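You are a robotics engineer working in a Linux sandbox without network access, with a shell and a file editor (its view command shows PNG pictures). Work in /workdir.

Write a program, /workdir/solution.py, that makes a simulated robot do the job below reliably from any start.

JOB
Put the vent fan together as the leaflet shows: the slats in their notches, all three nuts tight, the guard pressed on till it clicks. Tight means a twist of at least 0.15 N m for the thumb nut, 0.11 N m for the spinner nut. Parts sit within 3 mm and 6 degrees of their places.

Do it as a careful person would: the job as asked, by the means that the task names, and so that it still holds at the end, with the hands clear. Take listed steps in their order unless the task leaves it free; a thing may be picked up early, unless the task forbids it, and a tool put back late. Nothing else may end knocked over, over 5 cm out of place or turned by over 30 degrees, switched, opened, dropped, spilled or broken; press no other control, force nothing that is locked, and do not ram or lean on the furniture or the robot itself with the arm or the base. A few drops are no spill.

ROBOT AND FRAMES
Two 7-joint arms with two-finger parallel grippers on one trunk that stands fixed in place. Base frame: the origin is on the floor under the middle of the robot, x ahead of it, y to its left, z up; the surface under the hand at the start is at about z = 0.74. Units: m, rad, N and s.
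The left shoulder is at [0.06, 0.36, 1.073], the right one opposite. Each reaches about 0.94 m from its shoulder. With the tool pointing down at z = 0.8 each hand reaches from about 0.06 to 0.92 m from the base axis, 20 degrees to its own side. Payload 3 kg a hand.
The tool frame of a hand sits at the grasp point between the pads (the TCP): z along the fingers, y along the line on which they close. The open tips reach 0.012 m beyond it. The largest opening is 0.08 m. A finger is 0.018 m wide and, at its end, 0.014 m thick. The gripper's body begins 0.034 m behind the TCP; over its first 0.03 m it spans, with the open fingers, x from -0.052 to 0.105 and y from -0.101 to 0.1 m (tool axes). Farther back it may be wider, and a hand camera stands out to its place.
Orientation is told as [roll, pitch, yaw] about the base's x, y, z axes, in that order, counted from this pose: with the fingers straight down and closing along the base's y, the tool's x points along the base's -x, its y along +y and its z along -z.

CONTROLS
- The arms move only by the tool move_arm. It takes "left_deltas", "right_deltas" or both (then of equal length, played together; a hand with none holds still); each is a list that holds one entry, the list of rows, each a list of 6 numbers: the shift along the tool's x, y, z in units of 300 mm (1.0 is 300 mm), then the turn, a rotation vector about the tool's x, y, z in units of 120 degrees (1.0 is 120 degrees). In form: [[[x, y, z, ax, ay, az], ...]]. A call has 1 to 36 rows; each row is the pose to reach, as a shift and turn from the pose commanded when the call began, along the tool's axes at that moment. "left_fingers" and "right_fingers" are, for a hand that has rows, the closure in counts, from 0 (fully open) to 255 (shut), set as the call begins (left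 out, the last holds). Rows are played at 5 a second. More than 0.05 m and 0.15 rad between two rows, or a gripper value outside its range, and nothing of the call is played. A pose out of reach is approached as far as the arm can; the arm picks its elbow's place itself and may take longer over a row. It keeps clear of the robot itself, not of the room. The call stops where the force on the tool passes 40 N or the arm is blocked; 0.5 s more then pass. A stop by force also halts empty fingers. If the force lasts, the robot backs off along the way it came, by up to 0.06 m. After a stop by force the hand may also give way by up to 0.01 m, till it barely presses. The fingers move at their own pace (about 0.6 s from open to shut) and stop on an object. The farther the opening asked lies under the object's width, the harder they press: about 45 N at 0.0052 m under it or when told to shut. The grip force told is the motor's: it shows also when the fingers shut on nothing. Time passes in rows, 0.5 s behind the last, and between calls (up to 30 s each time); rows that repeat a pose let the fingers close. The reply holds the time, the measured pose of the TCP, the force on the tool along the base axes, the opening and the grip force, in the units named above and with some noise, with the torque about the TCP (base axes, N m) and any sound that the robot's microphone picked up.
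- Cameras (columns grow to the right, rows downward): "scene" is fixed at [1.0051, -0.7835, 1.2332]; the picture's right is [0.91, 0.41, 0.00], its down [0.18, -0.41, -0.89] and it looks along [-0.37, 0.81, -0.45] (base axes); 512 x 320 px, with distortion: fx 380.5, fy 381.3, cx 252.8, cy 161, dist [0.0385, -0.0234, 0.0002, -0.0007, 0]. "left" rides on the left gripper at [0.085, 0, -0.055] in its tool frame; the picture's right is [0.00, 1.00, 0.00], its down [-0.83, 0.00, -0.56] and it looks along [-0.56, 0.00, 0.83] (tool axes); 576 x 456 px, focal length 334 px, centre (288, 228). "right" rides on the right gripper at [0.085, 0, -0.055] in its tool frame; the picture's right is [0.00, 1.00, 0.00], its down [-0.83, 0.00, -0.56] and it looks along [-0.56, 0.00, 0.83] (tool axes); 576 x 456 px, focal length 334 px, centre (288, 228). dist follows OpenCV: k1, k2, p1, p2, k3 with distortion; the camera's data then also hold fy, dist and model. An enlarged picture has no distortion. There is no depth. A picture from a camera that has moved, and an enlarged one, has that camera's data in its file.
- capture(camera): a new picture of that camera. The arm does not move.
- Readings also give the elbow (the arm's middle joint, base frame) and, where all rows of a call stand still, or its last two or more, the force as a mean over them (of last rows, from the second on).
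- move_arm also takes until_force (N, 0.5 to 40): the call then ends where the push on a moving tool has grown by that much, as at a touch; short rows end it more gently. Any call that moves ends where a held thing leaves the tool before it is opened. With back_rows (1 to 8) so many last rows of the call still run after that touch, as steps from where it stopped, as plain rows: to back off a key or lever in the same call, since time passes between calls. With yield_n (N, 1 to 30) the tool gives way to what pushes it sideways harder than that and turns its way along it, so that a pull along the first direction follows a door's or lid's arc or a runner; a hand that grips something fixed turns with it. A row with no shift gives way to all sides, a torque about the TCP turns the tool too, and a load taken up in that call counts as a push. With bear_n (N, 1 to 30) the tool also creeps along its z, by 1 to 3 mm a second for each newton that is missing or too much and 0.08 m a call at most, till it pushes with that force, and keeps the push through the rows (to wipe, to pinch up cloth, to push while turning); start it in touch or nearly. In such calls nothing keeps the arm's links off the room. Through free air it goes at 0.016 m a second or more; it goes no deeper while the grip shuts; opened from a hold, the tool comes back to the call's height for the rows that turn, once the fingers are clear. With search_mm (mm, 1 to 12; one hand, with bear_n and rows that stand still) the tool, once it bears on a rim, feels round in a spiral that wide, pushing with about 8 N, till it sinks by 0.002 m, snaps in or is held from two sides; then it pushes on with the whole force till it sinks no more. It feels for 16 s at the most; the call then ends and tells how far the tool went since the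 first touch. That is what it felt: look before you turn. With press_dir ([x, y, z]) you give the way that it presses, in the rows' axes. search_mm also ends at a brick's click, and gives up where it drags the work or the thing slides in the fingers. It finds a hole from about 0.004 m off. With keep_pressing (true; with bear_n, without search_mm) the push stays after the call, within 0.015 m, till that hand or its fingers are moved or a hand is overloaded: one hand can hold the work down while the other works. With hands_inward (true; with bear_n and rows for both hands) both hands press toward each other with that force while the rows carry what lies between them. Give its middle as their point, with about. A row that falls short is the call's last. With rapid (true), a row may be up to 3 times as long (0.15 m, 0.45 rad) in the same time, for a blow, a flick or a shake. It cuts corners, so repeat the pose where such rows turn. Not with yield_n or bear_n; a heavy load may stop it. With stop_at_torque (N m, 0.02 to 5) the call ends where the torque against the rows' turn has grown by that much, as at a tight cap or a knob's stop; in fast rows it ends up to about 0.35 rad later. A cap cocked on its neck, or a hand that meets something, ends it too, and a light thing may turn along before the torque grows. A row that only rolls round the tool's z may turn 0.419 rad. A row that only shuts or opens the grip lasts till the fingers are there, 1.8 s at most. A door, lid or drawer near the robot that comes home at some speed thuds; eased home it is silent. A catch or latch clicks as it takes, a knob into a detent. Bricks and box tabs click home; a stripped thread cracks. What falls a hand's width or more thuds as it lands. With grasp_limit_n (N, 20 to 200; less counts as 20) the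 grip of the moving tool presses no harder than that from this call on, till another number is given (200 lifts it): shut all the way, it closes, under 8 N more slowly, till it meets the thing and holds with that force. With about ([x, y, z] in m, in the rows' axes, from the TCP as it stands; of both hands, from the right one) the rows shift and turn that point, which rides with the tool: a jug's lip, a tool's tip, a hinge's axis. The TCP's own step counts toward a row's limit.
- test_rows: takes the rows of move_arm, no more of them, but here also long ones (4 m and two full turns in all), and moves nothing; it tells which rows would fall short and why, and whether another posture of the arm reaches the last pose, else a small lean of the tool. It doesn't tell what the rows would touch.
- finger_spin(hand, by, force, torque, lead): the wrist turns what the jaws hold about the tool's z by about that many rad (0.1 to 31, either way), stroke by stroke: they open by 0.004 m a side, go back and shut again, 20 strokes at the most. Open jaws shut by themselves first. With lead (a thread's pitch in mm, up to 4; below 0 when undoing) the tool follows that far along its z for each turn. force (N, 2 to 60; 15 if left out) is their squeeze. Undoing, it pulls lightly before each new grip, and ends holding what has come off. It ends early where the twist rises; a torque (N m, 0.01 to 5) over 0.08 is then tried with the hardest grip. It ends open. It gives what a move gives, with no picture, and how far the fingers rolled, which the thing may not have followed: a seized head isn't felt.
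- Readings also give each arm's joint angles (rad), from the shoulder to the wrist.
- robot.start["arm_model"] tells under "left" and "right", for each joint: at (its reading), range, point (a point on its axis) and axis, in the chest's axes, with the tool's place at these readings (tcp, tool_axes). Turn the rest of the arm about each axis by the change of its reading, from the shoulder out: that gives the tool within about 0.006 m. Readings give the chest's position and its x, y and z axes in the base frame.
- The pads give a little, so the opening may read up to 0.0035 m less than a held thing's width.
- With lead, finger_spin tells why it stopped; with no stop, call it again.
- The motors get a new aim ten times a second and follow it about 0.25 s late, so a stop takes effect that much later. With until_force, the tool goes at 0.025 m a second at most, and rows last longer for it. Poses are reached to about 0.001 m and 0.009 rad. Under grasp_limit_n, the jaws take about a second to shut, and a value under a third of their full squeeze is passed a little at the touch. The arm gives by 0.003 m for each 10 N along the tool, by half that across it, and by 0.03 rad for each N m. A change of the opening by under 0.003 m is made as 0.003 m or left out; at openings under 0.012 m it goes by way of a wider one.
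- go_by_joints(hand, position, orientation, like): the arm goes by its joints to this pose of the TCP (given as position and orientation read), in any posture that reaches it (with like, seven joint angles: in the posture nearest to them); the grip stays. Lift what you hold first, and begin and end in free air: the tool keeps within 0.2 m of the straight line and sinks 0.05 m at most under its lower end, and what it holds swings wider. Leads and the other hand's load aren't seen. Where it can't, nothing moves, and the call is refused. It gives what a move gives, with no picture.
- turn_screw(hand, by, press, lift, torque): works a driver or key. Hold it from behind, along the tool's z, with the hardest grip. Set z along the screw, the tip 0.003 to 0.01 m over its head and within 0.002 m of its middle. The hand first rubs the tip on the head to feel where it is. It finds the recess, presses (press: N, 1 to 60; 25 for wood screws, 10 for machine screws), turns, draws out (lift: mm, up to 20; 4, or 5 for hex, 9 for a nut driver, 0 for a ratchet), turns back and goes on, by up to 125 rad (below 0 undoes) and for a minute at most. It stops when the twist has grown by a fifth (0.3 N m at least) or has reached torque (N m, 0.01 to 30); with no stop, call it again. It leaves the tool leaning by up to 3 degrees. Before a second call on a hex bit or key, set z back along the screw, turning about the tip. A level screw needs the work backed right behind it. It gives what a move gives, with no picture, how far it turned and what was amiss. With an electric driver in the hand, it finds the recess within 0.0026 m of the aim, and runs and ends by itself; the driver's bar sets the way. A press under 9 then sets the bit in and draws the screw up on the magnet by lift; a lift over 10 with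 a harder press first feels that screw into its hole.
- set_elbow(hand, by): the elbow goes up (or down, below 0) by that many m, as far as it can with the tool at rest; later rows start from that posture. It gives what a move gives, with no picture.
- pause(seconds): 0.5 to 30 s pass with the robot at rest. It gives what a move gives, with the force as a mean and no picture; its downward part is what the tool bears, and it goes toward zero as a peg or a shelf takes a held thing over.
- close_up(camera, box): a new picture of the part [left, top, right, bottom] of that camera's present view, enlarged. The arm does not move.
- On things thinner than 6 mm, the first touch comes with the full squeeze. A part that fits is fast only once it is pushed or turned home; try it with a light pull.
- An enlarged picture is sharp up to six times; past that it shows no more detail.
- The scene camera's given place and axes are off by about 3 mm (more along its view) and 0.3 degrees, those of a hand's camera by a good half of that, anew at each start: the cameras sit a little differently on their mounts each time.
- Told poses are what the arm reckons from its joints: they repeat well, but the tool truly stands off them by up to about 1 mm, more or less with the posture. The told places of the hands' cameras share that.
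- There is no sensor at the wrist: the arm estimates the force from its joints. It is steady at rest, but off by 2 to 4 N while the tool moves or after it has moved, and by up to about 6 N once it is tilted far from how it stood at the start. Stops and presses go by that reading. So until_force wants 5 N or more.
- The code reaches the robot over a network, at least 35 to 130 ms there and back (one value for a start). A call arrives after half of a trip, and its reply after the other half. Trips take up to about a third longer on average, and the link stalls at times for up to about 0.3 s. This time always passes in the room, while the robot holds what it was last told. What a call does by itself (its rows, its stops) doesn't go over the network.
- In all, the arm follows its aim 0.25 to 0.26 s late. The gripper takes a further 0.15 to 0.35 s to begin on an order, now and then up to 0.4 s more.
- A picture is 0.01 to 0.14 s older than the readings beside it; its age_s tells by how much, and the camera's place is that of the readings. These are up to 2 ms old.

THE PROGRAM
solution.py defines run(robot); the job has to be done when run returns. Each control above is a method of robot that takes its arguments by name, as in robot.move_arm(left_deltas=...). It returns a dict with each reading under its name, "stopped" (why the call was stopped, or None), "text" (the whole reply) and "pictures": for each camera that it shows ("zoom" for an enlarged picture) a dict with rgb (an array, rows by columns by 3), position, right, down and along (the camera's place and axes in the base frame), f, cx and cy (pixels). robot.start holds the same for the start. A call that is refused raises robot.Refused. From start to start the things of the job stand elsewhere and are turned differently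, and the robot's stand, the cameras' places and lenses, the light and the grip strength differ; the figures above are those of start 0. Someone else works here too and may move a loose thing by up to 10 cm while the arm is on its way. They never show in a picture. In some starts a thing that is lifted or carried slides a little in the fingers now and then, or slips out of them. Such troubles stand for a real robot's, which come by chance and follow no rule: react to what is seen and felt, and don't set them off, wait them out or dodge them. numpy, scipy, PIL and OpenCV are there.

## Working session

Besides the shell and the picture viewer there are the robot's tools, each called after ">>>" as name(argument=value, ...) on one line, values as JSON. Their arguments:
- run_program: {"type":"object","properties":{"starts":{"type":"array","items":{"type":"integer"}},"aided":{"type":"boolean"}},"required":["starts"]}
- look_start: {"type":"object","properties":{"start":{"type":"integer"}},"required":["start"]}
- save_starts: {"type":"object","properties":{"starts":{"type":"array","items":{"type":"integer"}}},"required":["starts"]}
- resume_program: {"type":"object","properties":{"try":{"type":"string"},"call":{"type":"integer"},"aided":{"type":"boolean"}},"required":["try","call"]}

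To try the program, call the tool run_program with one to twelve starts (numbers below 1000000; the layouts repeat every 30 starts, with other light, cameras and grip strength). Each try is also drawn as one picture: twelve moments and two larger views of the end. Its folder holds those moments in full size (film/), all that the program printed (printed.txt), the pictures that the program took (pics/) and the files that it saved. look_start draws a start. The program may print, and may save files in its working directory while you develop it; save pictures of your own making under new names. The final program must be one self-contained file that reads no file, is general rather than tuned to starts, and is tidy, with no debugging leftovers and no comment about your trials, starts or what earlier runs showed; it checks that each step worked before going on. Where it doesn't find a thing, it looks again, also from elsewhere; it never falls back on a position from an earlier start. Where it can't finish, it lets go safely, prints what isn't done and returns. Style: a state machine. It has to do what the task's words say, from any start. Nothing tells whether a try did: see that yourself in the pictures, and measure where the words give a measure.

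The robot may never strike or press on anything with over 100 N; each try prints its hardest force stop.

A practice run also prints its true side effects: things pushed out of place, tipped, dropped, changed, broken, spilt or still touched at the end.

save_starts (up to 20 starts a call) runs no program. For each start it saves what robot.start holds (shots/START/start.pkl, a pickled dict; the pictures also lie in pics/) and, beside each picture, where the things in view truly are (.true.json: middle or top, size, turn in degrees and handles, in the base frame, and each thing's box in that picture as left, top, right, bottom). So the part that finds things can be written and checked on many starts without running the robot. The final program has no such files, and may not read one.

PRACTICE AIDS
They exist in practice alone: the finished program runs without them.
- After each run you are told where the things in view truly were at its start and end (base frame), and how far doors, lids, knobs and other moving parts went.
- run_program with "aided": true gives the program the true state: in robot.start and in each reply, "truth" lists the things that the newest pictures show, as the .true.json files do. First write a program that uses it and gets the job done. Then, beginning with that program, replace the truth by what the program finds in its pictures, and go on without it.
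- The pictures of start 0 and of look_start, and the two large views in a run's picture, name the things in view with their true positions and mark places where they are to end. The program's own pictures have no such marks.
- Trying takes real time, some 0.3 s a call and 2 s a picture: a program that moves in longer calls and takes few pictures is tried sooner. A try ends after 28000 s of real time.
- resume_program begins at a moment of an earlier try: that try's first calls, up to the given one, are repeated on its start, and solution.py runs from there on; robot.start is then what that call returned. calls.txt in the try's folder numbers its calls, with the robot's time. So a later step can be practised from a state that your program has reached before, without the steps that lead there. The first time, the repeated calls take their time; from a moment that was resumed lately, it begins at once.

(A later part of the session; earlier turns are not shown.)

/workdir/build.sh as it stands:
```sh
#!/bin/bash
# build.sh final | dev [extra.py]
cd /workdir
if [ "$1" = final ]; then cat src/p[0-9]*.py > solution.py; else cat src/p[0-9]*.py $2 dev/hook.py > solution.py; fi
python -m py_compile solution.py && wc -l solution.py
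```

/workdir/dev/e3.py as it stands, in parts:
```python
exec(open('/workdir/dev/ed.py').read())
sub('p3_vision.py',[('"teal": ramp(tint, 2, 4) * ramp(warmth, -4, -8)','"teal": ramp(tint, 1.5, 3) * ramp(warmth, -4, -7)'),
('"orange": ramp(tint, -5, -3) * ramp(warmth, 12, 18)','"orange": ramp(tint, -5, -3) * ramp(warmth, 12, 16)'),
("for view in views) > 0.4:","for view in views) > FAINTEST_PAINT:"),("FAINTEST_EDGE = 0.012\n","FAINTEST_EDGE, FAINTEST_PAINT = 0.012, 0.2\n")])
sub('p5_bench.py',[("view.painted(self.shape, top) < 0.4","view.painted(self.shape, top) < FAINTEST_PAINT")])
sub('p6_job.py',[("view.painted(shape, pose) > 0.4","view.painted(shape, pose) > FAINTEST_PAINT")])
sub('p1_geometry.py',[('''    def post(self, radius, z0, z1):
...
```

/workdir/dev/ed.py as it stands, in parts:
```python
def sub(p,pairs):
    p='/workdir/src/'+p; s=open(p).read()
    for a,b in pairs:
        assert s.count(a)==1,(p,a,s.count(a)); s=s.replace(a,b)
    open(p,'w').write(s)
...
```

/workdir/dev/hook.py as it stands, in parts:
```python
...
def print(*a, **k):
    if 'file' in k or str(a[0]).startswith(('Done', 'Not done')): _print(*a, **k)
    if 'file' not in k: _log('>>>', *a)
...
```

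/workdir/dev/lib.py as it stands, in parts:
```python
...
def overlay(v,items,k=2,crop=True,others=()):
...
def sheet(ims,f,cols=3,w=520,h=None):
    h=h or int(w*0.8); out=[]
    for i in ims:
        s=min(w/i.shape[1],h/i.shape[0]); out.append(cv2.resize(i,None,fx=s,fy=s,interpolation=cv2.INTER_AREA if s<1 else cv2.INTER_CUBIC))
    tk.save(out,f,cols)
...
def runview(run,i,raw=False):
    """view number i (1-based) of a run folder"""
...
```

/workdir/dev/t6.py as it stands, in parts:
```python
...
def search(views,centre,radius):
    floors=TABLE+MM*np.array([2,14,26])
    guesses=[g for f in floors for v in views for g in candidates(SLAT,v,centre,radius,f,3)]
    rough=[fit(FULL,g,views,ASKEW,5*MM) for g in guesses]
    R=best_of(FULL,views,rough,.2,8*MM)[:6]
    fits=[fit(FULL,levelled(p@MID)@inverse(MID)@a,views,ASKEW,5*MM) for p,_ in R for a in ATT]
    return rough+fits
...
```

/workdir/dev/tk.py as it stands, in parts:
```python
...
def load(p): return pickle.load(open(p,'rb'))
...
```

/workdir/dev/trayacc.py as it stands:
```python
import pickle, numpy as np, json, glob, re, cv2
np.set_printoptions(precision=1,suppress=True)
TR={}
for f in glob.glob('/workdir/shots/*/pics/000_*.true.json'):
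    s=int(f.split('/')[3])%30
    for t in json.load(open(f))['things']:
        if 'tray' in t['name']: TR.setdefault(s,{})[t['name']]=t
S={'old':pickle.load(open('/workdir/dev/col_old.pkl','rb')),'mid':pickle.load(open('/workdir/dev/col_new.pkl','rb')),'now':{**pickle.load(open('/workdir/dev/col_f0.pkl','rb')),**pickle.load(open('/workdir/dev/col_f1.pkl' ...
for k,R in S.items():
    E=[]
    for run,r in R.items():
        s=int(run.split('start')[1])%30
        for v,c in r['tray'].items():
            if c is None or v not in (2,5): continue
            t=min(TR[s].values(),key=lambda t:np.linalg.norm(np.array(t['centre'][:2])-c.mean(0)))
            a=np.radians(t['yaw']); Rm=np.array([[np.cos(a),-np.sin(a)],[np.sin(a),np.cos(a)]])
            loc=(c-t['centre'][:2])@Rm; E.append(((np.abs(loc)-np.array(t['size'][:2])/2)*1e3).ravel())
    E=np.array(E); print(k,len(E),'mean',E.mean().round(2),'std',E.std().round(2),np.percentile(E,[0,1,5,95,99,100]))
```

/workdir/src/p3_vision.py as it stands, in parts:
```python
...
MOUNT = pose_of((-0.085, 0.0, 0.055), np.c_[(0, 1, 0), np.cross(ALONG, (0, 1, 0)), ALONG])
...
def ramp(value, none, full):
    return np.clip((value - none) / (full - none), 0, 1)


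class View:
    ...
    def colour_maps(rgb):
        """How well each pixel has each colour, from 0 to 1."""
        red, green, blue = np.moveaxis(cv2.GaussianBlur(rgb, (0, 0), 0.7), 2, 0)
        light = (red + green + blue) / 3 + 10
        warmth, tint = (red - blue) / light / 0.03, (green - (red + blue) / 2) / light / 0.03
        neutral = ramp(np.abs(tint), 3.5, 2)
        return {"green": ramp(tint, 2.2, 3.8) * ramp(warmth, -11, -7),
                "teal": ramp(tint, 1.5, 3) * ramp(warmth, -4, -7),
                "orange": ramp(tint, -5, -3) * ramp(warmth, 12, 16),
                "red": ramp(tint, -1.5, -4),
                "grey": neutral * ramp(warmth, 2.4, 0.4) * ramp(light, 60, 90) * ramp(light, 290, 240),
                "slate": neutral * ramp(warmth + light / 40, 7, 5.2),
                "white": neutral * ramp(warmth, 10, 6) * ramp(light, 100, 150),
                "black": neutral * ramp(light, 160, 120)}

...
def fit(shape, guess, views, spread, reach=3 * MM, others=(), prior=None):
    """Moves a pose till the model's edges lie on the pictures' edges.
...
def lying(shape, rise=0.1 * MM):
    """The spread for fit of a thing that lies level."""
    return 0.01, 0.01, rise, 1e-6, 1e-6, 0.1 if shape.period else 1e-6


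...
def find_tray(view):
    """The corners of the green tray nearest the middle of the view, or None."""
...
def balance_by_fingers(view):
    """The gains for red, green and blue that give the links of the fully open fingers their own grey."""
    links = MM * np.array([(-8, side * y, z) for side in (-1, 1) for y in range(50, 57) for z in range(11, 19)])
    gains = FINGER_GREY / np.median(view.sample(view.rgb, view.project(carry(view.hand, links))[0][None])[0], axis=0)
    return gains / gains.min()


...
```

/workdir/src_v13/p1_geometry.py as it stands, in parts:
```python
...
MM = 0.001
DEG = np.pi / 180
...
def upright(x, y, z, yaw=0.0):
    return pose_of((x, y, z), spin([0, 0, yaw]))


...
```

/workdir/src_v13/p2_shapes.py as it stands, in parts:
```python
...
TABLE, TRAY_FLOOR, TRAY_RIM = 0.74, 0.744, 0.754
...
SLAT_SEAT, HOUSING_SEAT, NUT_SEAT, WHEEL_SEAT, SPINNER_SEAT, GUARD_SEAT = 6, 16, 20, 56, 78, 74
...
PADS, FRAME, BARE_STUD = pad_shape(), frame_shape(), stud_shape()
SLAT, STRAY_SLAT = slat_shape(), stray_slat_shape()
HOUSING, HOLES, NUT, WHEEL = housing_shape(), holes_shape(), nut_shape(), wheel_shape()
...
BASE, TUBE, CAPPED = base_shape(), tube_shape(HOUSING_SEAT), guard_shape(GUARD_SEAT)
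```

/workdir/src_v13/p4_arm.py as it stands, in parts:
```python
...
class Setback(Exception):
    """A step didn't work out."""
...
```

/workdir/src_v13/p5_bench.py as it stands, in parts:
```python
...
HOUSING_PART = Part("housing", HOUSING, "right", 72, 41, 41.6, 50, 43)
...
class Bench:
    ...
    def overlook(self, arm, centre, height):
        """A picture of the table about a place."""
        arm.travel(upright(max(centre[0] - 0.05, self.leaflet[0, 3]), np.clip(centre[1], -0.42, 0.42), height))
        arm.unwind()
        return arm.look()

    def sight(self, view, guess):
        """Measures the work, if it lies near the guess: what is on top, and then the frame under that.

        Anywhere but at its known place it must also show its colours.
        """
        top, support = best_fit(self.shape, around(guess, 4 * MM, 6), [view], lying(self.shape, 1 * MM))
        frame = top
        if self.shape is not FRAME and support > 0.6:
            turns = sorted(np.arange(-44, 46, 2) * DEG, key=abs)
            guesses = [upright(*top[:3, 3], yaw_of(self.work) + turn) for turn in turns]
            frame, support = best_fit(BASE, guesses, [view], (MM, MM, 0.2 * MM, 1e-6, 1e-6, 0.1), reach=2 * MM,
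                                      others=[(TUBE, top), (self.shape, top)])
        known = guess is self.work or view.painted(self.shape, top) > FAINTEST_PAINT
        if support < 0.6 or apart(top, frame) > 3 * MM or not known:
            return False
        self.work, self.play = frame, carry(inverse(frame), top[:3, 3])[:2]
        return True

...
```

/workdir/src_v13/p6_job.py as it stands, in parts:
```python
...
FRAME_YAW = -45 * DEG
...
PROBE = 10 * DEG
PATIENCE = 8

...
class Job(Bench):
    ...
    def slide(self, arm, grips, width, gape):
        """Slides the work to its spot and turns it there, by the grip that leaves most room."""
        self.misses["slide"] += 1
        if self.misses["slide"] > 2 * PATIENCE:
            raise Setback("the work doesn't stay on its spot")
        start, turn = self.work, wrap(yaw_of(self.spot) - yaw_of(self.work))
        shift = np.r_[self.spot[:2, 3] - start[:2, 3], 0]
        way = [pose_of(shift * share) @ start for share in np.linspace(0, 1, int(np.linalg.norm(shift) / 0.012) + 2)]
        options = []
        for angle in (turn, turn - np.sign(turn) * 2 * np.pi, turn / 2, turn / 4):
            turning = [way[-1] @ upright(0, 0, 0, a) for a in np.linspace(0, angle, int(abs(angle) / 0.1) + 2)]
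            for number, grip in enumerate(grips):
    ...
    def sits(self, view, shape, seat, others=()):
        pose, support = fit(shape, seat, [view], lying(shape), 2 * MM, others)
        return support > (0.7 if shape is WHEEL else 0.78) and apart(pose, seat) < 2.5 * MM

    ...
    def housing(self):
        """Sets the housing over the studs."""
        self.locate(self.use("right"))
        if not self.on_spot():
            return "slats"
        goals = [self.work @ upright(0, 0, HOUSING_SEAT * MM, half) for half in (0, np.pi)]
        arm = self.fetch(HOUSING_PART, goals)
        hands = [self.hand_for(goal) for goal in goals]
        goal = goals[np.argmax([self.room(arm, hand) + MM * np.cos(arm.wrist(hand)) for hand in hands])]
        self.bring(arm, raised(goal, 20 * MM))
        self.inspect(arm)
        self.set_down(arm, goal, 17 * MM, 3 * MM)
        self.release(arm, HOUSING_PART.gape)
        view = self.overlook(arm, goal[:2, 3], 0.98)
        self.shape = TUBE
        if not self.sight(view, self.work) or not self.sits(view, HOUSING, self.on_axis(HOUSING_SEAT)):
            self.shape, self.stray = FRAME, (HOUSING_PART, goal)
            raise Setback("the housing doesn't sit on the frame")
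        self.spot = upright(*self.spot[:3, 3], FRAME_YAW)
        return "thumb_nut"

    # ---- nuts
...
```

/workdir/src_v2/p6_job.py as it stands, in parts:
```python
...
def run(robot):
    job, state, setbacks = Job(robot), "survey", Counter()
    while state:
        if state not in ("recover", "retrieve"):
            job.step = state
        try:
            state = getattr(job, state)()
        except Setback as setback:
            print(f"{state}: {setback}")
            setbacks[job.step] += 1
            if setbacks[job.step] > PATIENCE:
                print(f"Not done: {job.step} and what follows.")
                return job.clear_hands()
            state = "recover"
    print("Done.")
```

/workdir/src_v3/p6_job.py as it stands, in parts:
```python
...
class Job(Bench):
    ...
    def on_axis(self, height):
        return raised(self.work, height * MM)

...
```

```bash
cd /workdir && python - <<'E'
exec(open('/workdir/dev/ed.py').read())
sub('p3_vision.py',[('"green": ramp(tint, 2.2, 3.8) * ramp(warmth, -11, -7),','"green": ramp(tint, 2.2, 3.8) * ramp(warmth, -11, -7) * ramp(tint - warmth / 2, 0.3, 1.5),')])
sub('p6_job.py',[('PATIENCE = 8','PATIENCE = 16'),('> 2 * PATIENCE:','> PATIENCE:'),
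('(0.7 if shape is WHEEL else 0.78)','(0.78 if shape is SLAT else 0.7)'),
('''        view = self.overlook(arm, goal[:2, 3], 0.98)
        self.shape = TUBE
        if not self.sight(view, self.work) or not self.sits(view, HOUSING, self.on_axis(HOUSING_SEAT)):
            self.shape, self.stray = FRAME, (HOUSING_PART, goal)
            raise Setback("the housing doesn't sit on the frame")
        self.spot = upright(*self.spot[:3, 3], FRAME_YAW)
        return "thumb_nut"
''','''        for aside in ((0, 0), (0.05, -0.05), (0.05, 0.05)):
            view, self.shape = self.overlook(arm, goal[:2, 3] + aside, 0.98), TUBE
            if self.sight(view, self.work) and self.sits(view, HOUSING, self.on_axis(HOUSING_SEAT)):
                self.spot = upright(*self.spot[:3, 3], FRAME_YAW)
                return "thumb_nut"
            self.shape = FRAME
        self.stray = HOUSING_PART, goal
        raise Setback("the housing doesn't sit on the frame")
''')])
E
cat > dev/traytest.py <<'E'
exec(open('/workdir/dev/lib.py').read())
import re
D=list(pickle.load(open('/workdir/dev/cast.pkl','rb')))+[p.split('/')[-1] for p in sorted(glob.glob('/workdir/runs/054_*')+glob.glob('/workdir/runs/063_*'))]
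R={}
def rebal(v,b): v.balance=b; v.colours=v.colour_maps(np.float32(np.minimum(v.rgb*b,255))); return v
for run in D:
    L=open(f'/workdir/runs/{run}/log.txt').read(); V=pickle.load(open(f'/workdir/runs/{run}/views.pkl','rb')); r=R[run]={'tray':{}}
    fr=re.findall(r'find FRAME v=(\d+)',L); last=int(fr[1]) if fr else 18
    for i in range(1,last+1):
        if np.allclose(V[i-1][3],MOUNT) or (i>6 and int(run.split('start')[1]) not in (32,143,163,401)): continue
        v=runview(run,i); rebal(v,balance_by_fingers(v)); r['tray'][i]=find_tray(v)
    miss=[v for v,t in r['tray'].items() if t is None]
    if miss: print(run,'tray missing',miss,'of',len(r['tray']))
pickle.dump(R,open('/workdir/dev/col_g.pkl','wb'))
E
python dev/traytest.py; sed -i "s#^S={.*#S={'now':{**pickle.load(open('/workdir/dev/col_f0.pkl','rb')),**pickle.load(open('/workdir/dev/col_f1.pkl','rb'))},'g':pickle.load(open('/workdir/dev/col_g.pkl','rb'))}#; s/v not in (2,5)/False/" dev/trayacc.py; python dev/trayacc.py
```

```text
051_start143 tray missing [7] of 11
now 323 mean 0.94 std 2.76 [-6.6 -5.2 -3.7  5.1  6.3  8.3]
g 407 mean 0.33 std 2.58 [-6.6 -5.4 -3.9  4.3  5.2  6.3]
```

```bash
cd /workdir && rm -rf src_v14 && cp -r src src_v14 && ./build.sh final && cp solution.py solution_final_v14.py && awk 'length>120' solution.py | head; ./build.sh dev
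```

```text
1626 solution.py
1704 solution.py
```

>>> run_program(starts=[32,1033,1140,1083,1056,1064,1131,1051])

```text
start 32: the program ran to its end; ended at 1421 s after 961 calls; force stops 0; side effects: none; picture: runs/064_start32/film.png
truly, at the start (base frame, m): louvre frame middle [0.61, 0.02, 0.755], turned 90.0 degrees; louvre slat middle [0.657, 0.194, 0.749], turned 175.0 degrees; louvre slat middle [0.661, 0.249, 0.749], turned 175.0 degrees; louvre slat middle [0.666, 0.304, 0.749], turned 175.0 degrees; louvre slat middle [0.67, 0.359, 0.749], turned 175.0 degrees; motor housing middle [0.542, -0.245, 0.78], turned 90.0 degrees; fan wheel middle [0.522, 0.357, 0.755], turned 85.0 degrees; thumb nut middle [0.675, -0.32, 0.752], turned 90.0 degrees; thumb nut middle [0.675, -0.25, 0.752], turned 90.0 degrees; spinner nut middle [0.675, -0.175, 0.753], turned 90.0 degrees; finger guard middle [0.511, 0.229, 0.765], turned 85.0 degrees; fan leaflet middle [0.309, -0.007, 0.873], turned 90.0 degrees; slat tray middle [0.596, 0.282, 0.747], turned 85.0 degrees; fan housing tray middle [0.59, -0.245, 0.747], turned 90.0 degrees
truly, at the end (base frame, m): louvre frame middle [0.545, 0.016, 0.755], turned -166.0 degrees; louvre slat middle [0.534, 0.055, 0.751], turned -166.0 degrees; louvre slat middle [0.541, 0.028, 0.751], turned -166.0 degrees; louvre slat middle [0.548, 0.001, 0.751], turned -166.0 degrees; louvre slat middle [0.555, -0.026, 0.751], turned -166.0 degrees; motor housing middle [0.546, 0.015, 0.792], turned -166.0 degrees; fan wheel middle [0.546, 0.015, 0.807], turned 55.0 degrees; thumb nut middle [0.497, -0.065, 0.768], turned 61.0 degrees; thumb nut middle [0.593, 0.096, 0.768], turned -119.0 degrees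; spinner nut middle [0.546, 0.015, 0.827], turned 137.0 degrees; finger guard middle [0.546, 0.015, 0.835], turned 84.0 degrees; slat tray middle [0.596, 0.282, 0.747], turned 85.0 degrees; fan housing tray middle [0.59, -0.245, 0.747], turned 90.0 degrees
Done.

start 1033: the program ran to its end; ended at 1113 s after 744 calls; force stops 0; side effects: none; picture: runs/064_start1033/film.png
truly, at the start (base frame, m): louvre frame middle [0.685, -0.075, 0.755], turned 84.0 degrees; louvre slat middle [0.832, 0.174, 0.749], turned -176.0 degrees; louvre slat middle [0.828, 0.229, 0.749], turned -176.0 degrees; louvre slat middle [0.824, 0.283, 0.749], turned -176.0 degrees; louvre slat middle [0.82, 0.338, 0.749], turned -176.0 degrees; motor housing middle [0.679, -0.319, 0.78], turned 91.0 degrees; fan wheel middle [0.674, 0.313, 0.755], turned 94.0 degrees; thumb nut middle [0.814, -0.391, 0.752], turned 91.0 degrees; thumb nut middle [0.812, -0.321, 0.752], turned 91.0 degrees; spinner nut middle [0.811, -0.246, 0.753], turned 91.0 degrees; finger guard middle [0.683, 0.185, 0.765], turned 94.0 degrees; fan leaflet middle [0.461, -0.022, 0.873], turned 90.0 degrees; slat tray middle [0.758, 0.251, 0.747], turned 94.0 degrees; fan housing tray middle [0.727, -0.317, 0.747], turned 91.0 degrees
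truly, at the end (base frame, m): louvre frame middle [0.697, -0.043, 0.755], turned -147.0 degrees; louvre slat middle [0.674, -0.009, 0.751], turned -147.0 degrees; louvre slat middle [0.689, -0.033, 0.751], turned -147.0 degrees; louvre slat middle [0.72, -0.079, 0.751], turned -147.0 degrees; motor housing middle [0.698, -0.044, 0.792], turned -147.0 degrees; fan wheel middle [0.698, -0.044, 0.807], turned 86.0 degrees; thumb nut middle [0.677, -0.135, 0.768], turned 96.0 degrees; thumb nut middle [0.716, 0.048, 0.768], turned -94.0 degrees; spinner nut middle [0.698, -0.044, 0.827], turned 166.0 degrees; finger guard middle [0.698, -0.044, 0.835], turned 94.0 degrees; fan housing tray middle [0.727, -0.317, 0.747], turned 91.0 degrees; slat tray middle [0.758, 0.251, 0.747], turned 94.0 degrees
Done.

start 1140: the program ran to its end; ended at 1169 s after 752 calls; force stops 0; side effects: none; picture: runs/064_start1140/film.png
truly, at the start (base frame, m): louvre frame middle [0.644, -0.014, 0.755], turned 90.0 degrees; louvre slat middle [0.711, 0.174, 0.749], turned -178.0 degrees; louvre slat middle [0.71, 0.229, 0.749], turned -178.0 degrees; louvre slat middle [0.708, 0.284, 0.749], turned -178.0 degrees; louvre slat middle [0.707, 0.339, 0.749], turned -178.0 degrees; motor housing middle [0.592, -0.295, 0.78], turned 90.0 degrees; fan wheel middle [0.559, 0.321, 0.755], turned 92.0 degrees; thumb nut middle [0.725, -0.37, 0.752], turned 90.0 degrees; thumb nut middle [0.725, -0.3, 0.752], turned 90.0 degrees; spinner nut middle [0.725, -0.225, 0.753], turned 90.0 degrees; finger guard middle [0.563, 0.193, 0.765], turned 92.0 degrees; slat tray middle [0.641, 0.255, 0.747], turned 92.0 degrees; fan leaflet middle [0.372, -0.037, 0.873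], turned 89.0 degrees; fan housing tray middle [0.64, -0.295, 0.747], turned 90.0 degrees
truly, at the end (base frame, m): louvre frame middle [0.609, -0.026, 0.755], turned -151.0 degrees; louvre slat middle [0.588, 0.01, 0.751], turned -151.0 degrees; louvre slat middle [0.602, -0.014, 0.751], turned -151.0 degrees; louvre slat middle [0.615, -0.039, 0.751], turned -151.0 degrees; louvre slat middle [0.628, -0.064, 0.751], turned -152.0 degrees; motor housing middle [0.609, -0.025, 0.792], turned -151.0 degrees; fan wheel middle [0.609, -0.025, 0.807], turned 47.0 degrees; thumb nut middle [0.582, -0.115, 0.768], turned 83.0 degrees; thumb nut middle [0.635, 0.064, 0.768], turned -103.0 degrees; spinner nut middle [0.609, -0.025, 0.827], turned 158.0 degrees; finger guard middle [0.609, -0.025, 0.835], turned 92.0 degrees; fan housing tray middle [0.64, -0.295, 0.747], turned 90.0 degrees; slat tray middle [0.641, 0.255, 0.747], turned 92.0 degrees
Done.

start 1083: the program ran to its end; ended at 1223 s after 795 calls; force stops 0; side effects: none; picture: runs/064_start1083/film.png
truly, at the start (base frame, m): louvre frame middle [0.536, -0.001, 0.755], turned -5.0 degrees; louvre slat middle [0.664, 0.211, 0.749], turned 178.0 degrees; louvre slat middle [0.666, 0.266, 0.749], turned 178.0 degrees; louvre slat middle [0.667, 0.321, 0.749], turned 178.0 degrees; louvre slat middle [0.669, 0.376, 0.749], turned 178.0 degrees; motor housing middle [0.533, -0.255, 0.78], turned 93.0 degrees; fan wheel middle [0.52, 0.365, 0.755], turned 88.0 degrees; thumb nut middle [0.669, -0.323, 0.752], turned 93.0 degrees; thumb nut middle [0.666, -0.253, 0.752], turned 93.0 degrees; spinner nut middle [0.662, -0.178, 0.753], turned 93.0 degrees; finger guard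 middle [0.517, 0.237, 0.765], turned 88.0 degrees; slat tray middle [0.598, 0.295, 0.747], turned 88.0 degrees; fan leaflet middle [0.315, 0.056, 0.873], turned 90.0 degrees; fan housing tray middle [0.581, -0.253, 0.747], turned 93.0 degrees
truly, at the end (base frame, m): louvre frame middle [0.55, 0.013, 0.755], turned -142.0 degrees; louvre slat middle [0.524, 0.045, 0.751], turned -143.0 degrees; louvre slat middle [0.541, 0.023, 0.751], turned -143.0 degrees; louvre slat middle [0.558, 0.001, 0.751], turned -143.0 degrees; louvre slat middle [0.576, -0.021, 0.751], turned -142.0 degrees; motor housing middle [0.551, 0.013, 0.792], turned -143.0 degrees; fan wheel middle [0.551, 0.013, 0.807], turned 82.0 degrees; thumb nut middle [0.538, -0.08, 0.768], turned 91.0 degrees; thumb nut middle [0.562, 0.106, 0.768], turned -131.0 degrees; spinner nut middle [0.551, 0.013, 0.827], turned 167.0 degrees; finger guard middle [0.551, 0.013, 0.835], turned 89.0 degrees; slat tray middle [0.598, 0.295, 0.747], turned 88.0 degrees; fan housing tray middle [0.581, -0.253, 0.747], turned 93.0 degrees; fan leaflet middle [0.315, 0.056, 0.873], turned 90.0 degrees
Done.

start 1056: the program ran to its end; ended at 1040 s after 706 calls; force stops 0; side effects: none; picture: runs/064_start1056/film.png
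truly, at the start (base frame, m): louvre frame middle [0.602, -0.059, 0.755], turned 95.0 degrees; louvre slat middle [0.658, 0.102, 0.749], turned 180.0 degrees; louvre slat middle [0.658, 0.157, 0.749], turned 180.0 degrees; louvre slat middle [0.658, 0.212, 0.749], turned 180.0 degrees; louvre slat middle [0.658, 0.267, 0.749], turned 180.0 degrees; motor housing middle [0.536, -0.352, 0.78], turned 89.0 degrees; fan wheel middle [0.51, 0.253, 0.755], turned 90.0 degrees; thumb nut middle [0.667, -0.43, 0.752], turned 89.0 degrees; thumb nut middle [0.669, -0.36, 0.752], turned 89.0 degrees; spinner nut middle [0.671, -0.285, 0.753], turned 89.0 degrees; finger guard middle [0.51, 0.125, 0.765], turned 90.0 degrees; slat tray middle [0.59, 0.185, 0.747], turned 90.0 degrees; fan housing tray middle [0.584, -0.353, 0.747], turned 89.0 degrees; fan leaflet middle [0.316, -0.191, 0.873], turned 88.0 degrees
truly, at the end (base frame, m): louvre frame middle [0.556, -0.09, 0.755], turned -152.0 degrees; louvre slat middle [0.536, -0.054, 0.751], turned -152.0 degrees; louvre slat middle [0.549, -0.079, 0.751], turned -152.0 degrees; louvre slat middle [0.562, -0.103, 0.751], turned -152.0 degrees; louvre slat middle [0.576, -0.128, 0.751], turned -152.0 degrees; motor housing middle [0.555, -0.09, 0.792], turned -152.0 degrees; fan wheel middle [0.555, -0.09, 0.807], turned 75.0 degrees; thumb nut middle [0.529, -0.179, 0.768], turned 64.0 degrees; thumb nut middle [0.583, 0.0, 0.768], turned -115.0 degrees; spinner nut middle [0.555, -0.09, 0.827], turned 153.0 degrees; finger guard middle [0.555, -0.09, 0.835], turned 90.0 degrees; fan housing tray middle [0.584, -0.353, 0.747], turned 89.0 degrees; fan leaflet middle [0.316, -0.191, 0.873], turned 88.0 degrees;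 slat tray middle [0.59, 0.185, 0.747], turned 90.0 degrees
Done.

start 1064: the program ran to its end; ended at 1134 s after 742 calls; force stops 0; side effects: none; picture: runs/064_start1064/film.png
truly, at the start (base frame, m): louvre frame middle [0.6, 0.089, 0.755], turned 90.0 degrees; louvre slat middle [0.659, 0.268, 0.749], turned 179.0 degrees; louvre slat middle [0.66, 0.323, 0.749], turned 179.0 degrees; louvre slat middle [0.661, 0.378, 0.749], turned 179.0 degrees; louvre slat middle [0.663, 0.433, 0.749], turned 179.0 degrees; motor housing middle [0.527, -0.202, 0.78], turned 89.0 degrees; fan wheel middle [0.514, 0.422, 0.755], turned 89.0 degrees; thumb nut middle [0.659, -0.279, 0.752], turned 89.0 degrees; thumb nut middle [0.66, -0.209, 0.752], turned 89.0 degrees; spinner nut middle [0.661, -0.134, 0.753], turned 89.0 degrees; finger guard middle [0.511, 0.294, 0.765], turned 89.0 degrees; fan leaflet middle [0.307, -0.004, 0.873], turned 90.0 degrees; slat tray middle [0.593, 0.352, 0.747], turned 89.0 degrees; fan housing tray middle [0.575, -0.203, 0.747], turned 89.0 degrees
truly, at the end (base frame, m): louvre frame middle [0.543, 0.069, 0.755], turned -147.0 degrees; louvre slat middle [0.52, 0.103, 0.751], turned -147.0 degrees; louvre slat middle [0.535, 0.08, 0.751], turned -147.0 degrees; louvre slat middle [0.551, 0.056, 0.751], turned -147.0 degrees; louvre slat middle [0.566, 0.033, 0.751], turned -147.0 degrees; motor housing middle [0.543, 0.069, 0.792], turned -147.0 degrees; fan wheel middle [0.543, 0.07, 0.807], turned 79.0 degrees; thumb nut middle [0.523, -0.023, 0.768], turned 80.0 degrees; thumb nut middle [0.562, 0.16, 0.768], turned -108.0 degrees; spinner nut middle [0.543, 0.069, 0.827], turned 160.0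 degrees; finger guard middle [0.543, 0.069, 0.835], turned 89.0 degrees; slat tray middle [0.593, 0.352, 0.747], turned 89.0 degrees; fan housing tray middle [0.575, -0.203, 0.747], turned 89.0 degrees
Done.

start 1131: the program ran to its end; ended at 1052 s after 716 calls; force stops 0; side effects: none; picture: runs/064_start1131/film.png
truly, at the start (base frame, m): louvre frame middle [0.57, -0.063, 0.755], turned 99.0 degrees; louvre slat middle [0.672, 0.113, 0.749], turned -176.0 degrees; louvre slat middle [0.668, 0.168, 0.749], turned -176.0 degrees; louvre slat middle [0.664, 0.223, 0.749], turned -176.0 degrees; louvre slat middle [0.661, 0.277, 0.749], turned -176.0 degrees; motor housing middle [0.542, -0.345, 0.78], turned 90.0 degrees; fan wheel middle [0.514, 0.253, 0.755], turned 94.0 degrees; thumb nut middle [0.675, -0.42, 0.752], turned 90.0 degrees; thumb nut middle [0.675, -0.35, 0.752], turned 90.0 degrees; spinner nut middle [0.675, -0.275, 0.753], turned 90.0 degrees; finger guard middle [0.523, 0.125, 0.765], turned 94.0 degrees; fan housing tray middle [0.59, -0.345, 0.747], turned 90.0 degrees; slat tray middle [0.598, 0.191, 0.747], turned 94.0 degrees; fan leaflet middle [0.321, -0.039, 0.873], turned 89.0 degrees
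truly, at the end (base frame, m): louvre frame middle [0.555, -0.086, 0.755], turned -146.0 degrees; louvre slat middle [0.532, -0.051, 0.751], turned -146.0 degrees; louvre slat middle [0.547, -0.075, 0.751], turned -146.0 degrees; louvre slat middle [0.578, -0.122, 0.751], turned -146.0 degrees; motor housing middle [0.556, -0.086, 0.792], turned -146.0 degrees; fan wheel middle [0.556, -0.085, 0.807], turned 85.0 degrees; thumb nut middle [0.537, -0.177, 0.768], turned 83.0 degrees; thumb nut middle [0.573, 0.006, 0.768], turned -100.0 degrees; spinner nut middle [0.556, -0.086, 0.827], turned 158.0 degrees; finger guard middle [0.556, -0.086, 0.835], turned 94.0 degrees; fan housing tray middle [0.59, -0.345, 0.747], turned 90.0 degrees; slat tray middle [0.598, 0.191, 0.747], turned 94.0 degrees
Done.

start 1051: the program ran to its end; ended at 1080 s after 731 calls; force stops 0; side effects: none; picture: runs/064_start1051/film.png
truly, at the start (base frame, m): louvre frame middle [0.667, 0.037, 0.755], turned 96.0 degrees; louvre slat middle [0.758, 0.202, 0.749], turned 180.0 degrees; louvre slat middle [0.758, 0.257, 0.749], turned 180.0 degrees; louvre slat middle [0.758, 0.312, 0.749], turned 180.0 degrees; louvre slat middle [0.758, 0.367, 0.749], turned 180.0 degrees; motor housing middle [0.642, -0.245, 0.78], turned 90.0 degrees; fan wheel middle [0.61, 0.353, 0.755], turned 90.0 degrees; thumb nut middle [0.775, -0.32, 0.752], turned 90.0 degrees; thumb nut middle [0.775, -0.25, 0.752], turned 90.0 degrees; spinner nut middle [0.775, -0.175, 0.753], turned 90.0 degrees; finger guard middle [0.61, 0.225, 0.765], turned 90.0 degrees; fan housing tray middle [0.69, -0.245, 0.747], turned 90.0 degrees; fan leaflet middle [0.428, 0.026, 0.873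], turned 90.0 degrees; slat tray middle [0.69, 0.285, 0.747], turned 90.0 degrees
truly, at the end (base frame, m): louvre frame middle [0.665, 0.016, 0.755], turned -149.0 degrees; louvre slat middle [0.643, 0.051, 0.751], turned -149.0 degrees; louvre slat middle [0.658, 0.027, 0.751], turned -150.0 degrees; louvre slat middle [0.672, 0.003, 0.751], turned -149.0 degrees; louvre slat middle [0.686, -0.022, 0.751], turned -149.0 degrees; motor housing middle [0.666, 0.016, 0.792], turned -149.0 degrees; fan wheel middle [0.666, 0.016, 0.807], turned 77.0 degrees; thumb nut middle [0.642, -0.075, 0.768], turned 79.0 degrees; thumb nut middle [0.688, 0.106, 0.768], turned -95.0 degrees; spinner nut middle [0.666, 0.016, 0.827], turned 157.0 degrees; finger guard middle [0.666, 0.016, 0.835], turned 90.0 degrees; slat tray middle [0.69, 0.285, 0.747], turned 90.0 degrees; fan housing tray middle [0.69, -0.245, 0.747], turned 90.0 degrees
Done.
```

```bash
cd /workdir && python dev/dig.py 064 2>&1 | cut -c1-700; cat dev/tw.sh; dev/tw.sh 064 2>&1 | cut -c1-200 | head -30; cat > dev/four.py <<'E'
exec(open('/workdir/dev/lib.py').read())
import re
ims=[]
for run in ('064_start1033','064_start1131','063_start1095'):
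    L=open(f'/workdir/runs/{run}/log.txt').read(); i=int(re.search(r'== housing\n.*?PIC (\d+)',L,re.S)[1]); ims.append(runview(run,i).rgb[60:400,100:480])
sheet(ims,'/workdir/pics/four.png',3,440,400)
E
python dev/four.py
```

```text
064_start32 slats: slat doesn't go into its place | wheel: work is not in sight | wheel: work isn't where it was | wheel: work is not in sight | wheel: work isn't where it was | wheel: work is not in sight x10 | guard: work isn't where it was | guard: work is not in sight x3 | guard: work isn't where it was | Done.
064_start1033 slats: slat has slid in fingers | recover: left arm was stopped: held thing left tool | Done.
064_start1051 Done.
064_start1056 Done.
064_start1064 slats: slat has slid in fingers x2 | Done.
064_start1083 slats: slat has slid in fingers | recover: left arm was stopped: held thing left tool | slats: slat has slid in fingers | Done.
064_start1131 Done.
064_start1140 slats: slat has moved | slats: slat has slid in fingers | Done.
#!/bin/bash
for r in /workdir/runs/$1_start*; do echo -n "${r##*/} $(grep -oE 'op=2[12].[0-9] g=[0-9.]+' $r/log.txt | tail -3 | head -1 | cut -d' ' -f2) "; awk '/^== (thumb|spinner)/{printf "| "} /twist 10 /{printf "%s ", $3}' $r/log.txt | sed -E 's/-?0\.0[0-4] //g'; echo; done
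064_start1033 g=38.0 | -0.10 0.06 0.24 0.21 0.25 | | 0.06 0.19 0.24 0.30 | 0.05 0.17 0.15 0.25 
064_start1051 g=30.7 | 0.15 0.22 0.23 0.11 0.28 | | 0.07 0.10 0.20 0.19 0.21 0.27 0.16 0.20 0.35 | 0.06 0.14 0.17 0.10 0.24 
064_start1056 g=33.6 | 0.05 0.07 0.20 0.30 0.30 | | -0.12 -0.18 -0.09 -0.06 0.17 0.20 0.36 0.29 | 0.08 0.14 0.19 0.17 
064_start1064 g=37.9 | 0.16 0.21 0.25 0.35 | | 0.05 0.12 0.05 0.34 0.44 | 0.11 0.18 0.27 
064_start1083 g=39.8 | -0.07 0.09 0.19 0.10 0.25 0.28 | | 0.16 0.20 0.33 0.18 0.28 | 0.08 0.17 0.20 
064_start1131 g=31.9 | -0.05 0.05 0.10 0.21 0.20 0.18 0.42 0.24 | | 0.05 0.15 0.18 0.26 0.25 | 0.07 0.07 0.15 0.20 0.06 0.20 
064_start1140 g=33.6 | 0.05 0.11 0.23 0.20 0.13 0.35 | | 0.07 0.19 0.28 0.19 0.21 0.31 | 0.09 0.11 0.17 0.29 
064_start32 g=41.9 | 0.22 0.26 0.37 | | 0.06 0.10 0.08 0.28 0.37 | 0.06 0.14 0.17 0.32 
```

View /workdir/pics/four.png

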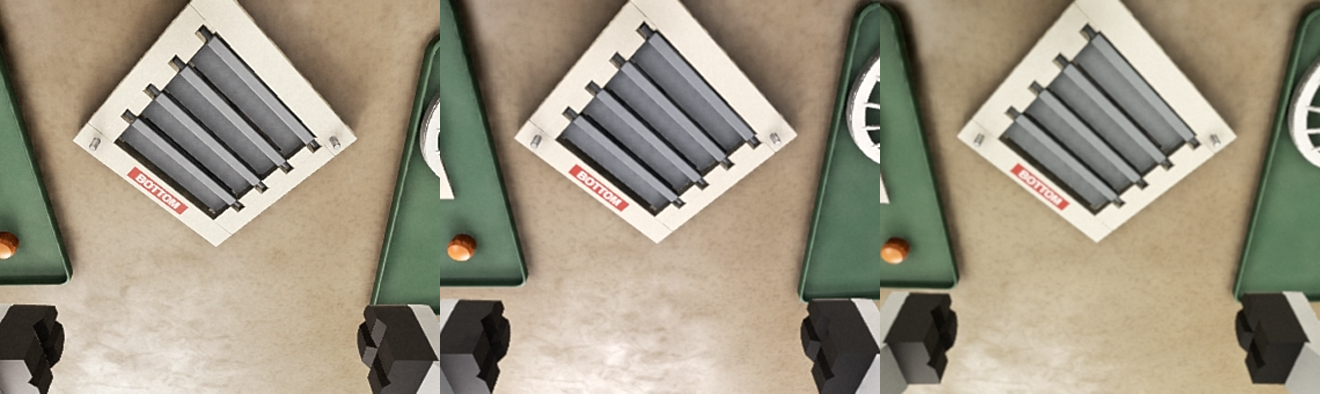

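```bash
cd /workdir && n=$(grep -n "== wheel" runs/064_start32/log.txt | head -1 | cut -d: -f1); tail -n +$n runs/064_start32/log.txt | python3 -c "
import sys,re
cur=None;out=[]
for l in sys.stdin:
    m=re.search(r'fit (\w+) v=\[([\d, ]+)\].* q=([\d.]+)',l)
    if m:
        k=(m[1],m[2])
        if out and out[-1][0]==k: out[-1][1]=max(out[-1][1],float(m[3]))
        else: out.append([k,float(m[3])])
    elif l.startswith('>>>'): out.append([('|>>',l[4:].strip()[-14:]),0])
print(' '.join(f'{k[0]}{k[1]}:{q}' if q else '\n'+k[1] for k,q in out)[:4500])
"; sed -n 92,100p src/p2_shapes.py; cat > dev/g32b.py <<'E'
exec(open('/workdir/dev/lib.py').read())
import re
L=open('/workdir/runs/064_start32/log.txt').read()
i=int(re.search(r'== wheel\n.*?PIC (\d+)',L,re.S)[1]); ims=[]
for k in (i,i+1):
    v=runview('064_start32',k); T=upright(545*MM,16*MM,TABLE,(-166+90)*DEG); T,q=fit(TUBE,T,[v],lying(TUBE,MM)); B,p=fit(BASE,T,[v],lying(BASE),others=[(TUBE,T)]); print(q,p)
    ims.append(overlay(v,[(TUBE,T),(BASE,B)],3,others=[(TUBE,T)]))
sheet(ims,'/workdir/pics/g32b.png',2,520)
E
python dev/g32b.py
```

```text
TUBE71:0.56 TUBE72:0.56 TUBE73:0.51 TUBE74:0.36 
s not in sight TUBE75:0.35 TUBE76:0.48 TUBE77:0.61 BASE77:0.85 WHEEL78:0.46 WHEEL81:0.98 WHEEL82:0.94 WHEEL81, 82:0.91 WHEEL83:0.98 WHEEL84:0.84 HOUSING84:0.45 
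t where it was TUBE85:0.51 TUBE86:0.55 TUBE87:0.42 TUBE88:0.42 
s not in sight TUBE89:0.69 BASE89:0.85 WHEEL89:0.41 WHEEL92:0.99 WHEEL93:0.9 WHEEL92, 93:0.95 WHEEL94:0.98 WHEEL95:0.83 HOUSING95:0.42 
t where it was TUBE96:0.56 TUBE97:0.4 TUBE98:0.51 TUBE99:0.47 
s not in sight TUBE100:0.48 TUBE101:0.44 TUBE102:0.5 TUBE103:0.46 
s not in sight TUBE104:0.52 TUBE105:0.43 TUBE106:0.58 TUBE107:0.43 
s not in sight TUBE108:0.58 TUBE109:0.43 TUBE110:0.55 TUBE111:0.46 
s not in sight TUBE112:0.5 TUBE113:0.6 TUBE114:0.55 TUBE115:0.42 
s not in sight TUBE116:0.5 TUBE117:0.35 TUBE118:0.46 TUBE119:0.49 
s not in sight TUBE120:0.41 TUBE121:0.58 TUBE122:0.57 TUBE123:0.35 
s not in sight TUBE124:0.48 TUBE125:0.4 TUBE126:0.52 TUBE127:0.45 
s not in sight TUBE128:0.53 TUBE129:0.39 TUBE130:0.51 TUBE131:0.31 
s not in sight TUBE132:0.52 TUBE133:0.52 TUBE134:0.46 TUBE135:0.39 
s not in sight TUBE136:0.48 TUBE137:0.42 TUBE138:0.61 BASE138:0.82 WHEEL139:0.24 WHEEL142:0.99 WHEEL143:0.87 WHEEL142, 143:0.91 WHEEL144:0.98 WHEEL145:0.84 HOUSING145:0.51 TUBE146:0.61 BASE146:0.85 WHEEL146:0.93 TUBE147:0.96 BASE147:0.95 SPINNER147:0.31 SPINNER149:0.87 SPINNER150:0.94 SPINNER149, 150:0.91 SPINNER151:0.96 SPINNER152:0.94 HOUSING152:0.56 TUBE153:0.93 BASE153:0.97 SPINNER153:0.84 TUBE154:0.63 BASE154:0.91 GUARD156:0.75 GUARD157:0.83 GUARD156, 157:0.76 GUARD158:0.83 GUARD159:0.54 BASE159:0.48 
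t where it was TUBE160:0.51 TUBE161:0.59 TUBE162:0.57 TUBE163:0.49 
s not in sight TUBE164:0.49 TUBE165:0.49 TUBE166:0.55 TUBE167:0.49 
s not in sight TUBE168:0.49 TUBE169:0.59 TUBE170:0.58 TUBE171:0.45 
s not in sight TUBE172:0.64 BASE172:0.88 GUARD174:0.74 GUARD175:0.82 GUARD174, 175:0.78 GUARD176:0.83 GUARD177:0.52 BASE177:0.48 
t where it was TUBE178:0.64 BASE178:0.9 GUARD180:0.79 GUARD181:0.81 GUARD180, 181:0.81 GUARD182:0.86 GUARD183:0.55 BASE183:0.73 CAPPED184:0.65 BASE184:0.96 
Done.
def tube_shape(lift, period=0):
    """The housing's tube on its plate."""
    shape = Shape(2.0, period)
    shape.circle(55.5, lift + 66)
    shape.circle(52, lift + 66)
    shape.tube(55.5, lift, lift + 66, inner=52)
    shape.paint("white", ring(70, lift + 4, 8))
    return shape

0.5453810771908129 0.15187996952240013
0.5598376773699916 0.17468385881855703
```

View /workdir/pics/g32b.png

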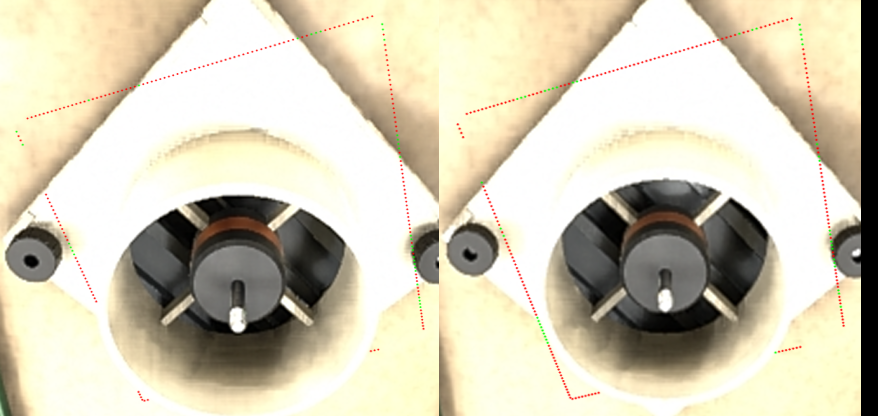

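```bash
cd /workdir && python - <<'E'
exec(open('/workdir/dev/ed.py').read())
sub('p5_bench.py',[('if self.shape is not FRAME and support > 0.6:','if self.shape is not FRAME and support > 0.5:')])
E
rm -rf src_v15 && cp -r src src_v15 && ./build.sh final && cp solution.py solution_final_v15.py && awk 'length>120' solution.py | head; python -m pyflakes solution.py 2>&1 | head; python - <<'E'
import ast,re
s=open('/workdir/solution.py').read(); t=ast.parse(s)
names=[n.name for n in ast.walk(t) if isinstance(n,(ast.FunctionDef,ast.ClassDef))]+[x.id for n in t.body if isinstance(n,ast.Assign) for tt in n.targets for x in ast.walk(tt) if isinstance(x,ast.Name)]
print('used once:',[n for n in names if len(re.findall(r'\b'+n+r'\b',s))<2])
print([l.strip() for l in s.splitlines() if re.search(r'open\(|pickle|truth|print\(|import |\btrial|start \d|\brun \d',l)])
E
grep -n "#" solution.py | cut -c1-140; sed -n '/^def slat_shape/,/^def tube_shape/p;/^def spinner_shape/,/^# ---/p' solution.py
```

```text
1626 solution.py
python3.13: No module named pyflakes
used once: []
['from collections import Counter', 'from contextlib import suppress', 'from dataclasses import dataclass', 'import cv2', 'import numpy as np', 'from scipy.spatial.transform import Rotation', 'print("Not done: a thread has cracked." if self.cracked else "Done.")', 'print("Not done:", ", ".join(STEPS[STEPS.index(self.step):]))', 'print(f"{state}: {setback}")']
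19:# ---------------------------------------------------------------- geometry
129:        self.attitudes = [np.eye(4)]    # the ways in which it can lie on a floor
203:# ---------------------------------------------------------------- the things
204:# A part's origin is the middle of its underside. A hand's axes are the base's when it points down at yaw 0.
209:# In the frame's axes, in mm: the notches' x, the studs' x and -y, and the heights at which the parts sit.
380:# ---------------------------------------------------------------- seeing
502:        # How the offset, in pixels, changes as the point moves.
681:# ---------------------------------------------------------------- the arms
852:# ---------------------------------------------------------------- handling the parts
859:    side: str       # the arm that handles it
861:    hold: float     # the grasp point's height over its underside
862:    width: float    # the opening when it is held
863:    gape: float     # the opening with which the fingers come down
864:    lift: float     # its underside's height over the table when it is carried
890:    pose: np.ndarray    # in the hand's axes
902:        self.work, self.shape = None, FRAME     # where the frame lies, and what is on top of the work
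903:        self.play = np.zeros(2)                 # how far the housing sits off the frame's middle
904:        self.spot = None                        # where it should lie
906:        self.home = None                        # where the latest part was taken from
907:        self.fellows = []                       # where the others of its kind are
908:        self.stray = None                       # a part that may lie anyhow, and about where
1188:# ---------------------------------------------------------------- the job
1201:    stroke: float   # the turn of one grip
1202:    twist: float    # N m that count as tight
1203:    press: float    # how far the hand bears down in the last strokes, so that the table holds the fan
1216:        self.step = "survey"    # the step to go back to after a setback
1218:    # ---- finding the way about
1251:        # Between the trays, with a little more room on the left for the fingers that hold the frame.
1256:            # Turned the other way, the slats point to the shoulder and can be held by their near ends.
1307:    # ---- slats and housing
1368:    # ---- nuts
1472:    # ---- what goes on the shaft and the tube
1533:    # ---- after a setback
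def slat_shape():
    """x runs along the ridge, y to the flap's free edge."""
    shape = Shape(1.5)
    shape.rectangle(-55, 55, -3.8, 3.8, 9)
    shape.line((-55, 22.2, 1.5), (55, 22.2, 1.5))
    for side in (-1, 1):
        shape.line((side * 55, 6, 1.5), (side * 55, 22, 1.5))
        shape.line((side * 55, 6, 0), (side * 55, 22, 0))
    shape.box(-55, 55, -3.8, 3.8, 0, 9)
    shape.box(-55, 55, 0, 22, 0, 1.5)
    shape.box(-64, 64, -2.7, 2.7, 2, 7)
    shape.paint("grey", [(x, y, z) for x in (-48, -24, 0, 24, 48) for y, z in ((0, 9), (17, 1.5))])
    return shape


def stray_slat_shape():
    """With its underside and its pins, which tell which way up it lies."""
    shape = Shape(1.5)
    shape.rectangle(-55, 55, -3.8, 3.8, 9)
    shape.rectangle(-55, 55, -3.8, 22.2, 0)
    shape.line((-55, 22.2, 1.5), (55, 22.2, 1.5))
    shape.box(-55, 55, -3.8, 3.8, 0, 9)
    shape.box(-55, 55, 0, 22.2, 0, 1.5)
    for side in (-1, 1):
        shape.rod(2.7, (side * 56, 0, 4.5), (side * 63.5, 0, 4.5))
        shape.line((side * 64, -2, 4.5), (side * 64, 2, 4.5))
    shape.paint("slate", [(x, y, z) for x in (-48, -24, 0, 24, 48) for y, z in ((0, 9), (15, 1.5), (9, 0))])
    shape.paint("slate", [(x, 0, 4.5) for x in (-61, -59, 59, 61)])
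    shape.attitudes += [posed((0, 0, z * MM), (roll * DEG, 0, 0)) for z, roll in ((4, 90), (9, 175))]
    return shape


def tube_shape(lift, period=0):
def spinner_shape():
    shape = Shape(1.0, 0)
    shape.circle(10, 16.8)
    shape.circle(11.7, 13)
    shape.circle(11.6, 2)
    shape.tube(11.6, 2, 13)
    shape.tube(10, 0, 16.8)
    shape.paint("orange", ring(7, 16.8, 8))
    return shape


def guard_shape(lift):
    shape = Shape(2.0, 0)
    for radius, z in ((60, 11.3), (50.7, 11.3), (15.9, 41.6), (60, 0)):
        shape.circle(radius, lift + z)
    shape.tube(60, lift, lift + 11.3, inner=56)
    shape.tube(15.9, lift + 28, lift + 41.6)
    shape.paint("white", ring(55, lift + 11.3))
    shape.paint("white", ring(9, lift + 41.6, 6))
    return shape


PADS, FRAME, BARE_STUD = pad_shape(), frame_shape(), stud_shape()
SLAT, STRAY_SLAT = slat_shape(), stray_slat_shape()
HOUSING, HOLES, NUT, WHEEL = housing_shape(), holes_shape(), nut_shape(), wheel_shape()
SPINNER, GUARD = spinner_shape(), guard_shape(0)
BASE, TUBE, CAPPED = base_shape(), tube_shape(HOUSING_SEAT), guard_shape(GUARD_SEAT)


# ---------------------------------------------------------------- seeing
```

```bash
cd /workdir && sed -i 's/# where it should lie/# where the frame should lie/' src/p5_bench.py && rm -rf src_v15 && cp -r src src_v15 && ./build.sh final && cp solution.py solution_final_v15.py && md5sum solution.py && python -c "import ast;ast.parse(open('solution.py').read())"
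```

```text
1626 solution.py
fc58232d2e4728847a2635501a418be3  solution.py
```

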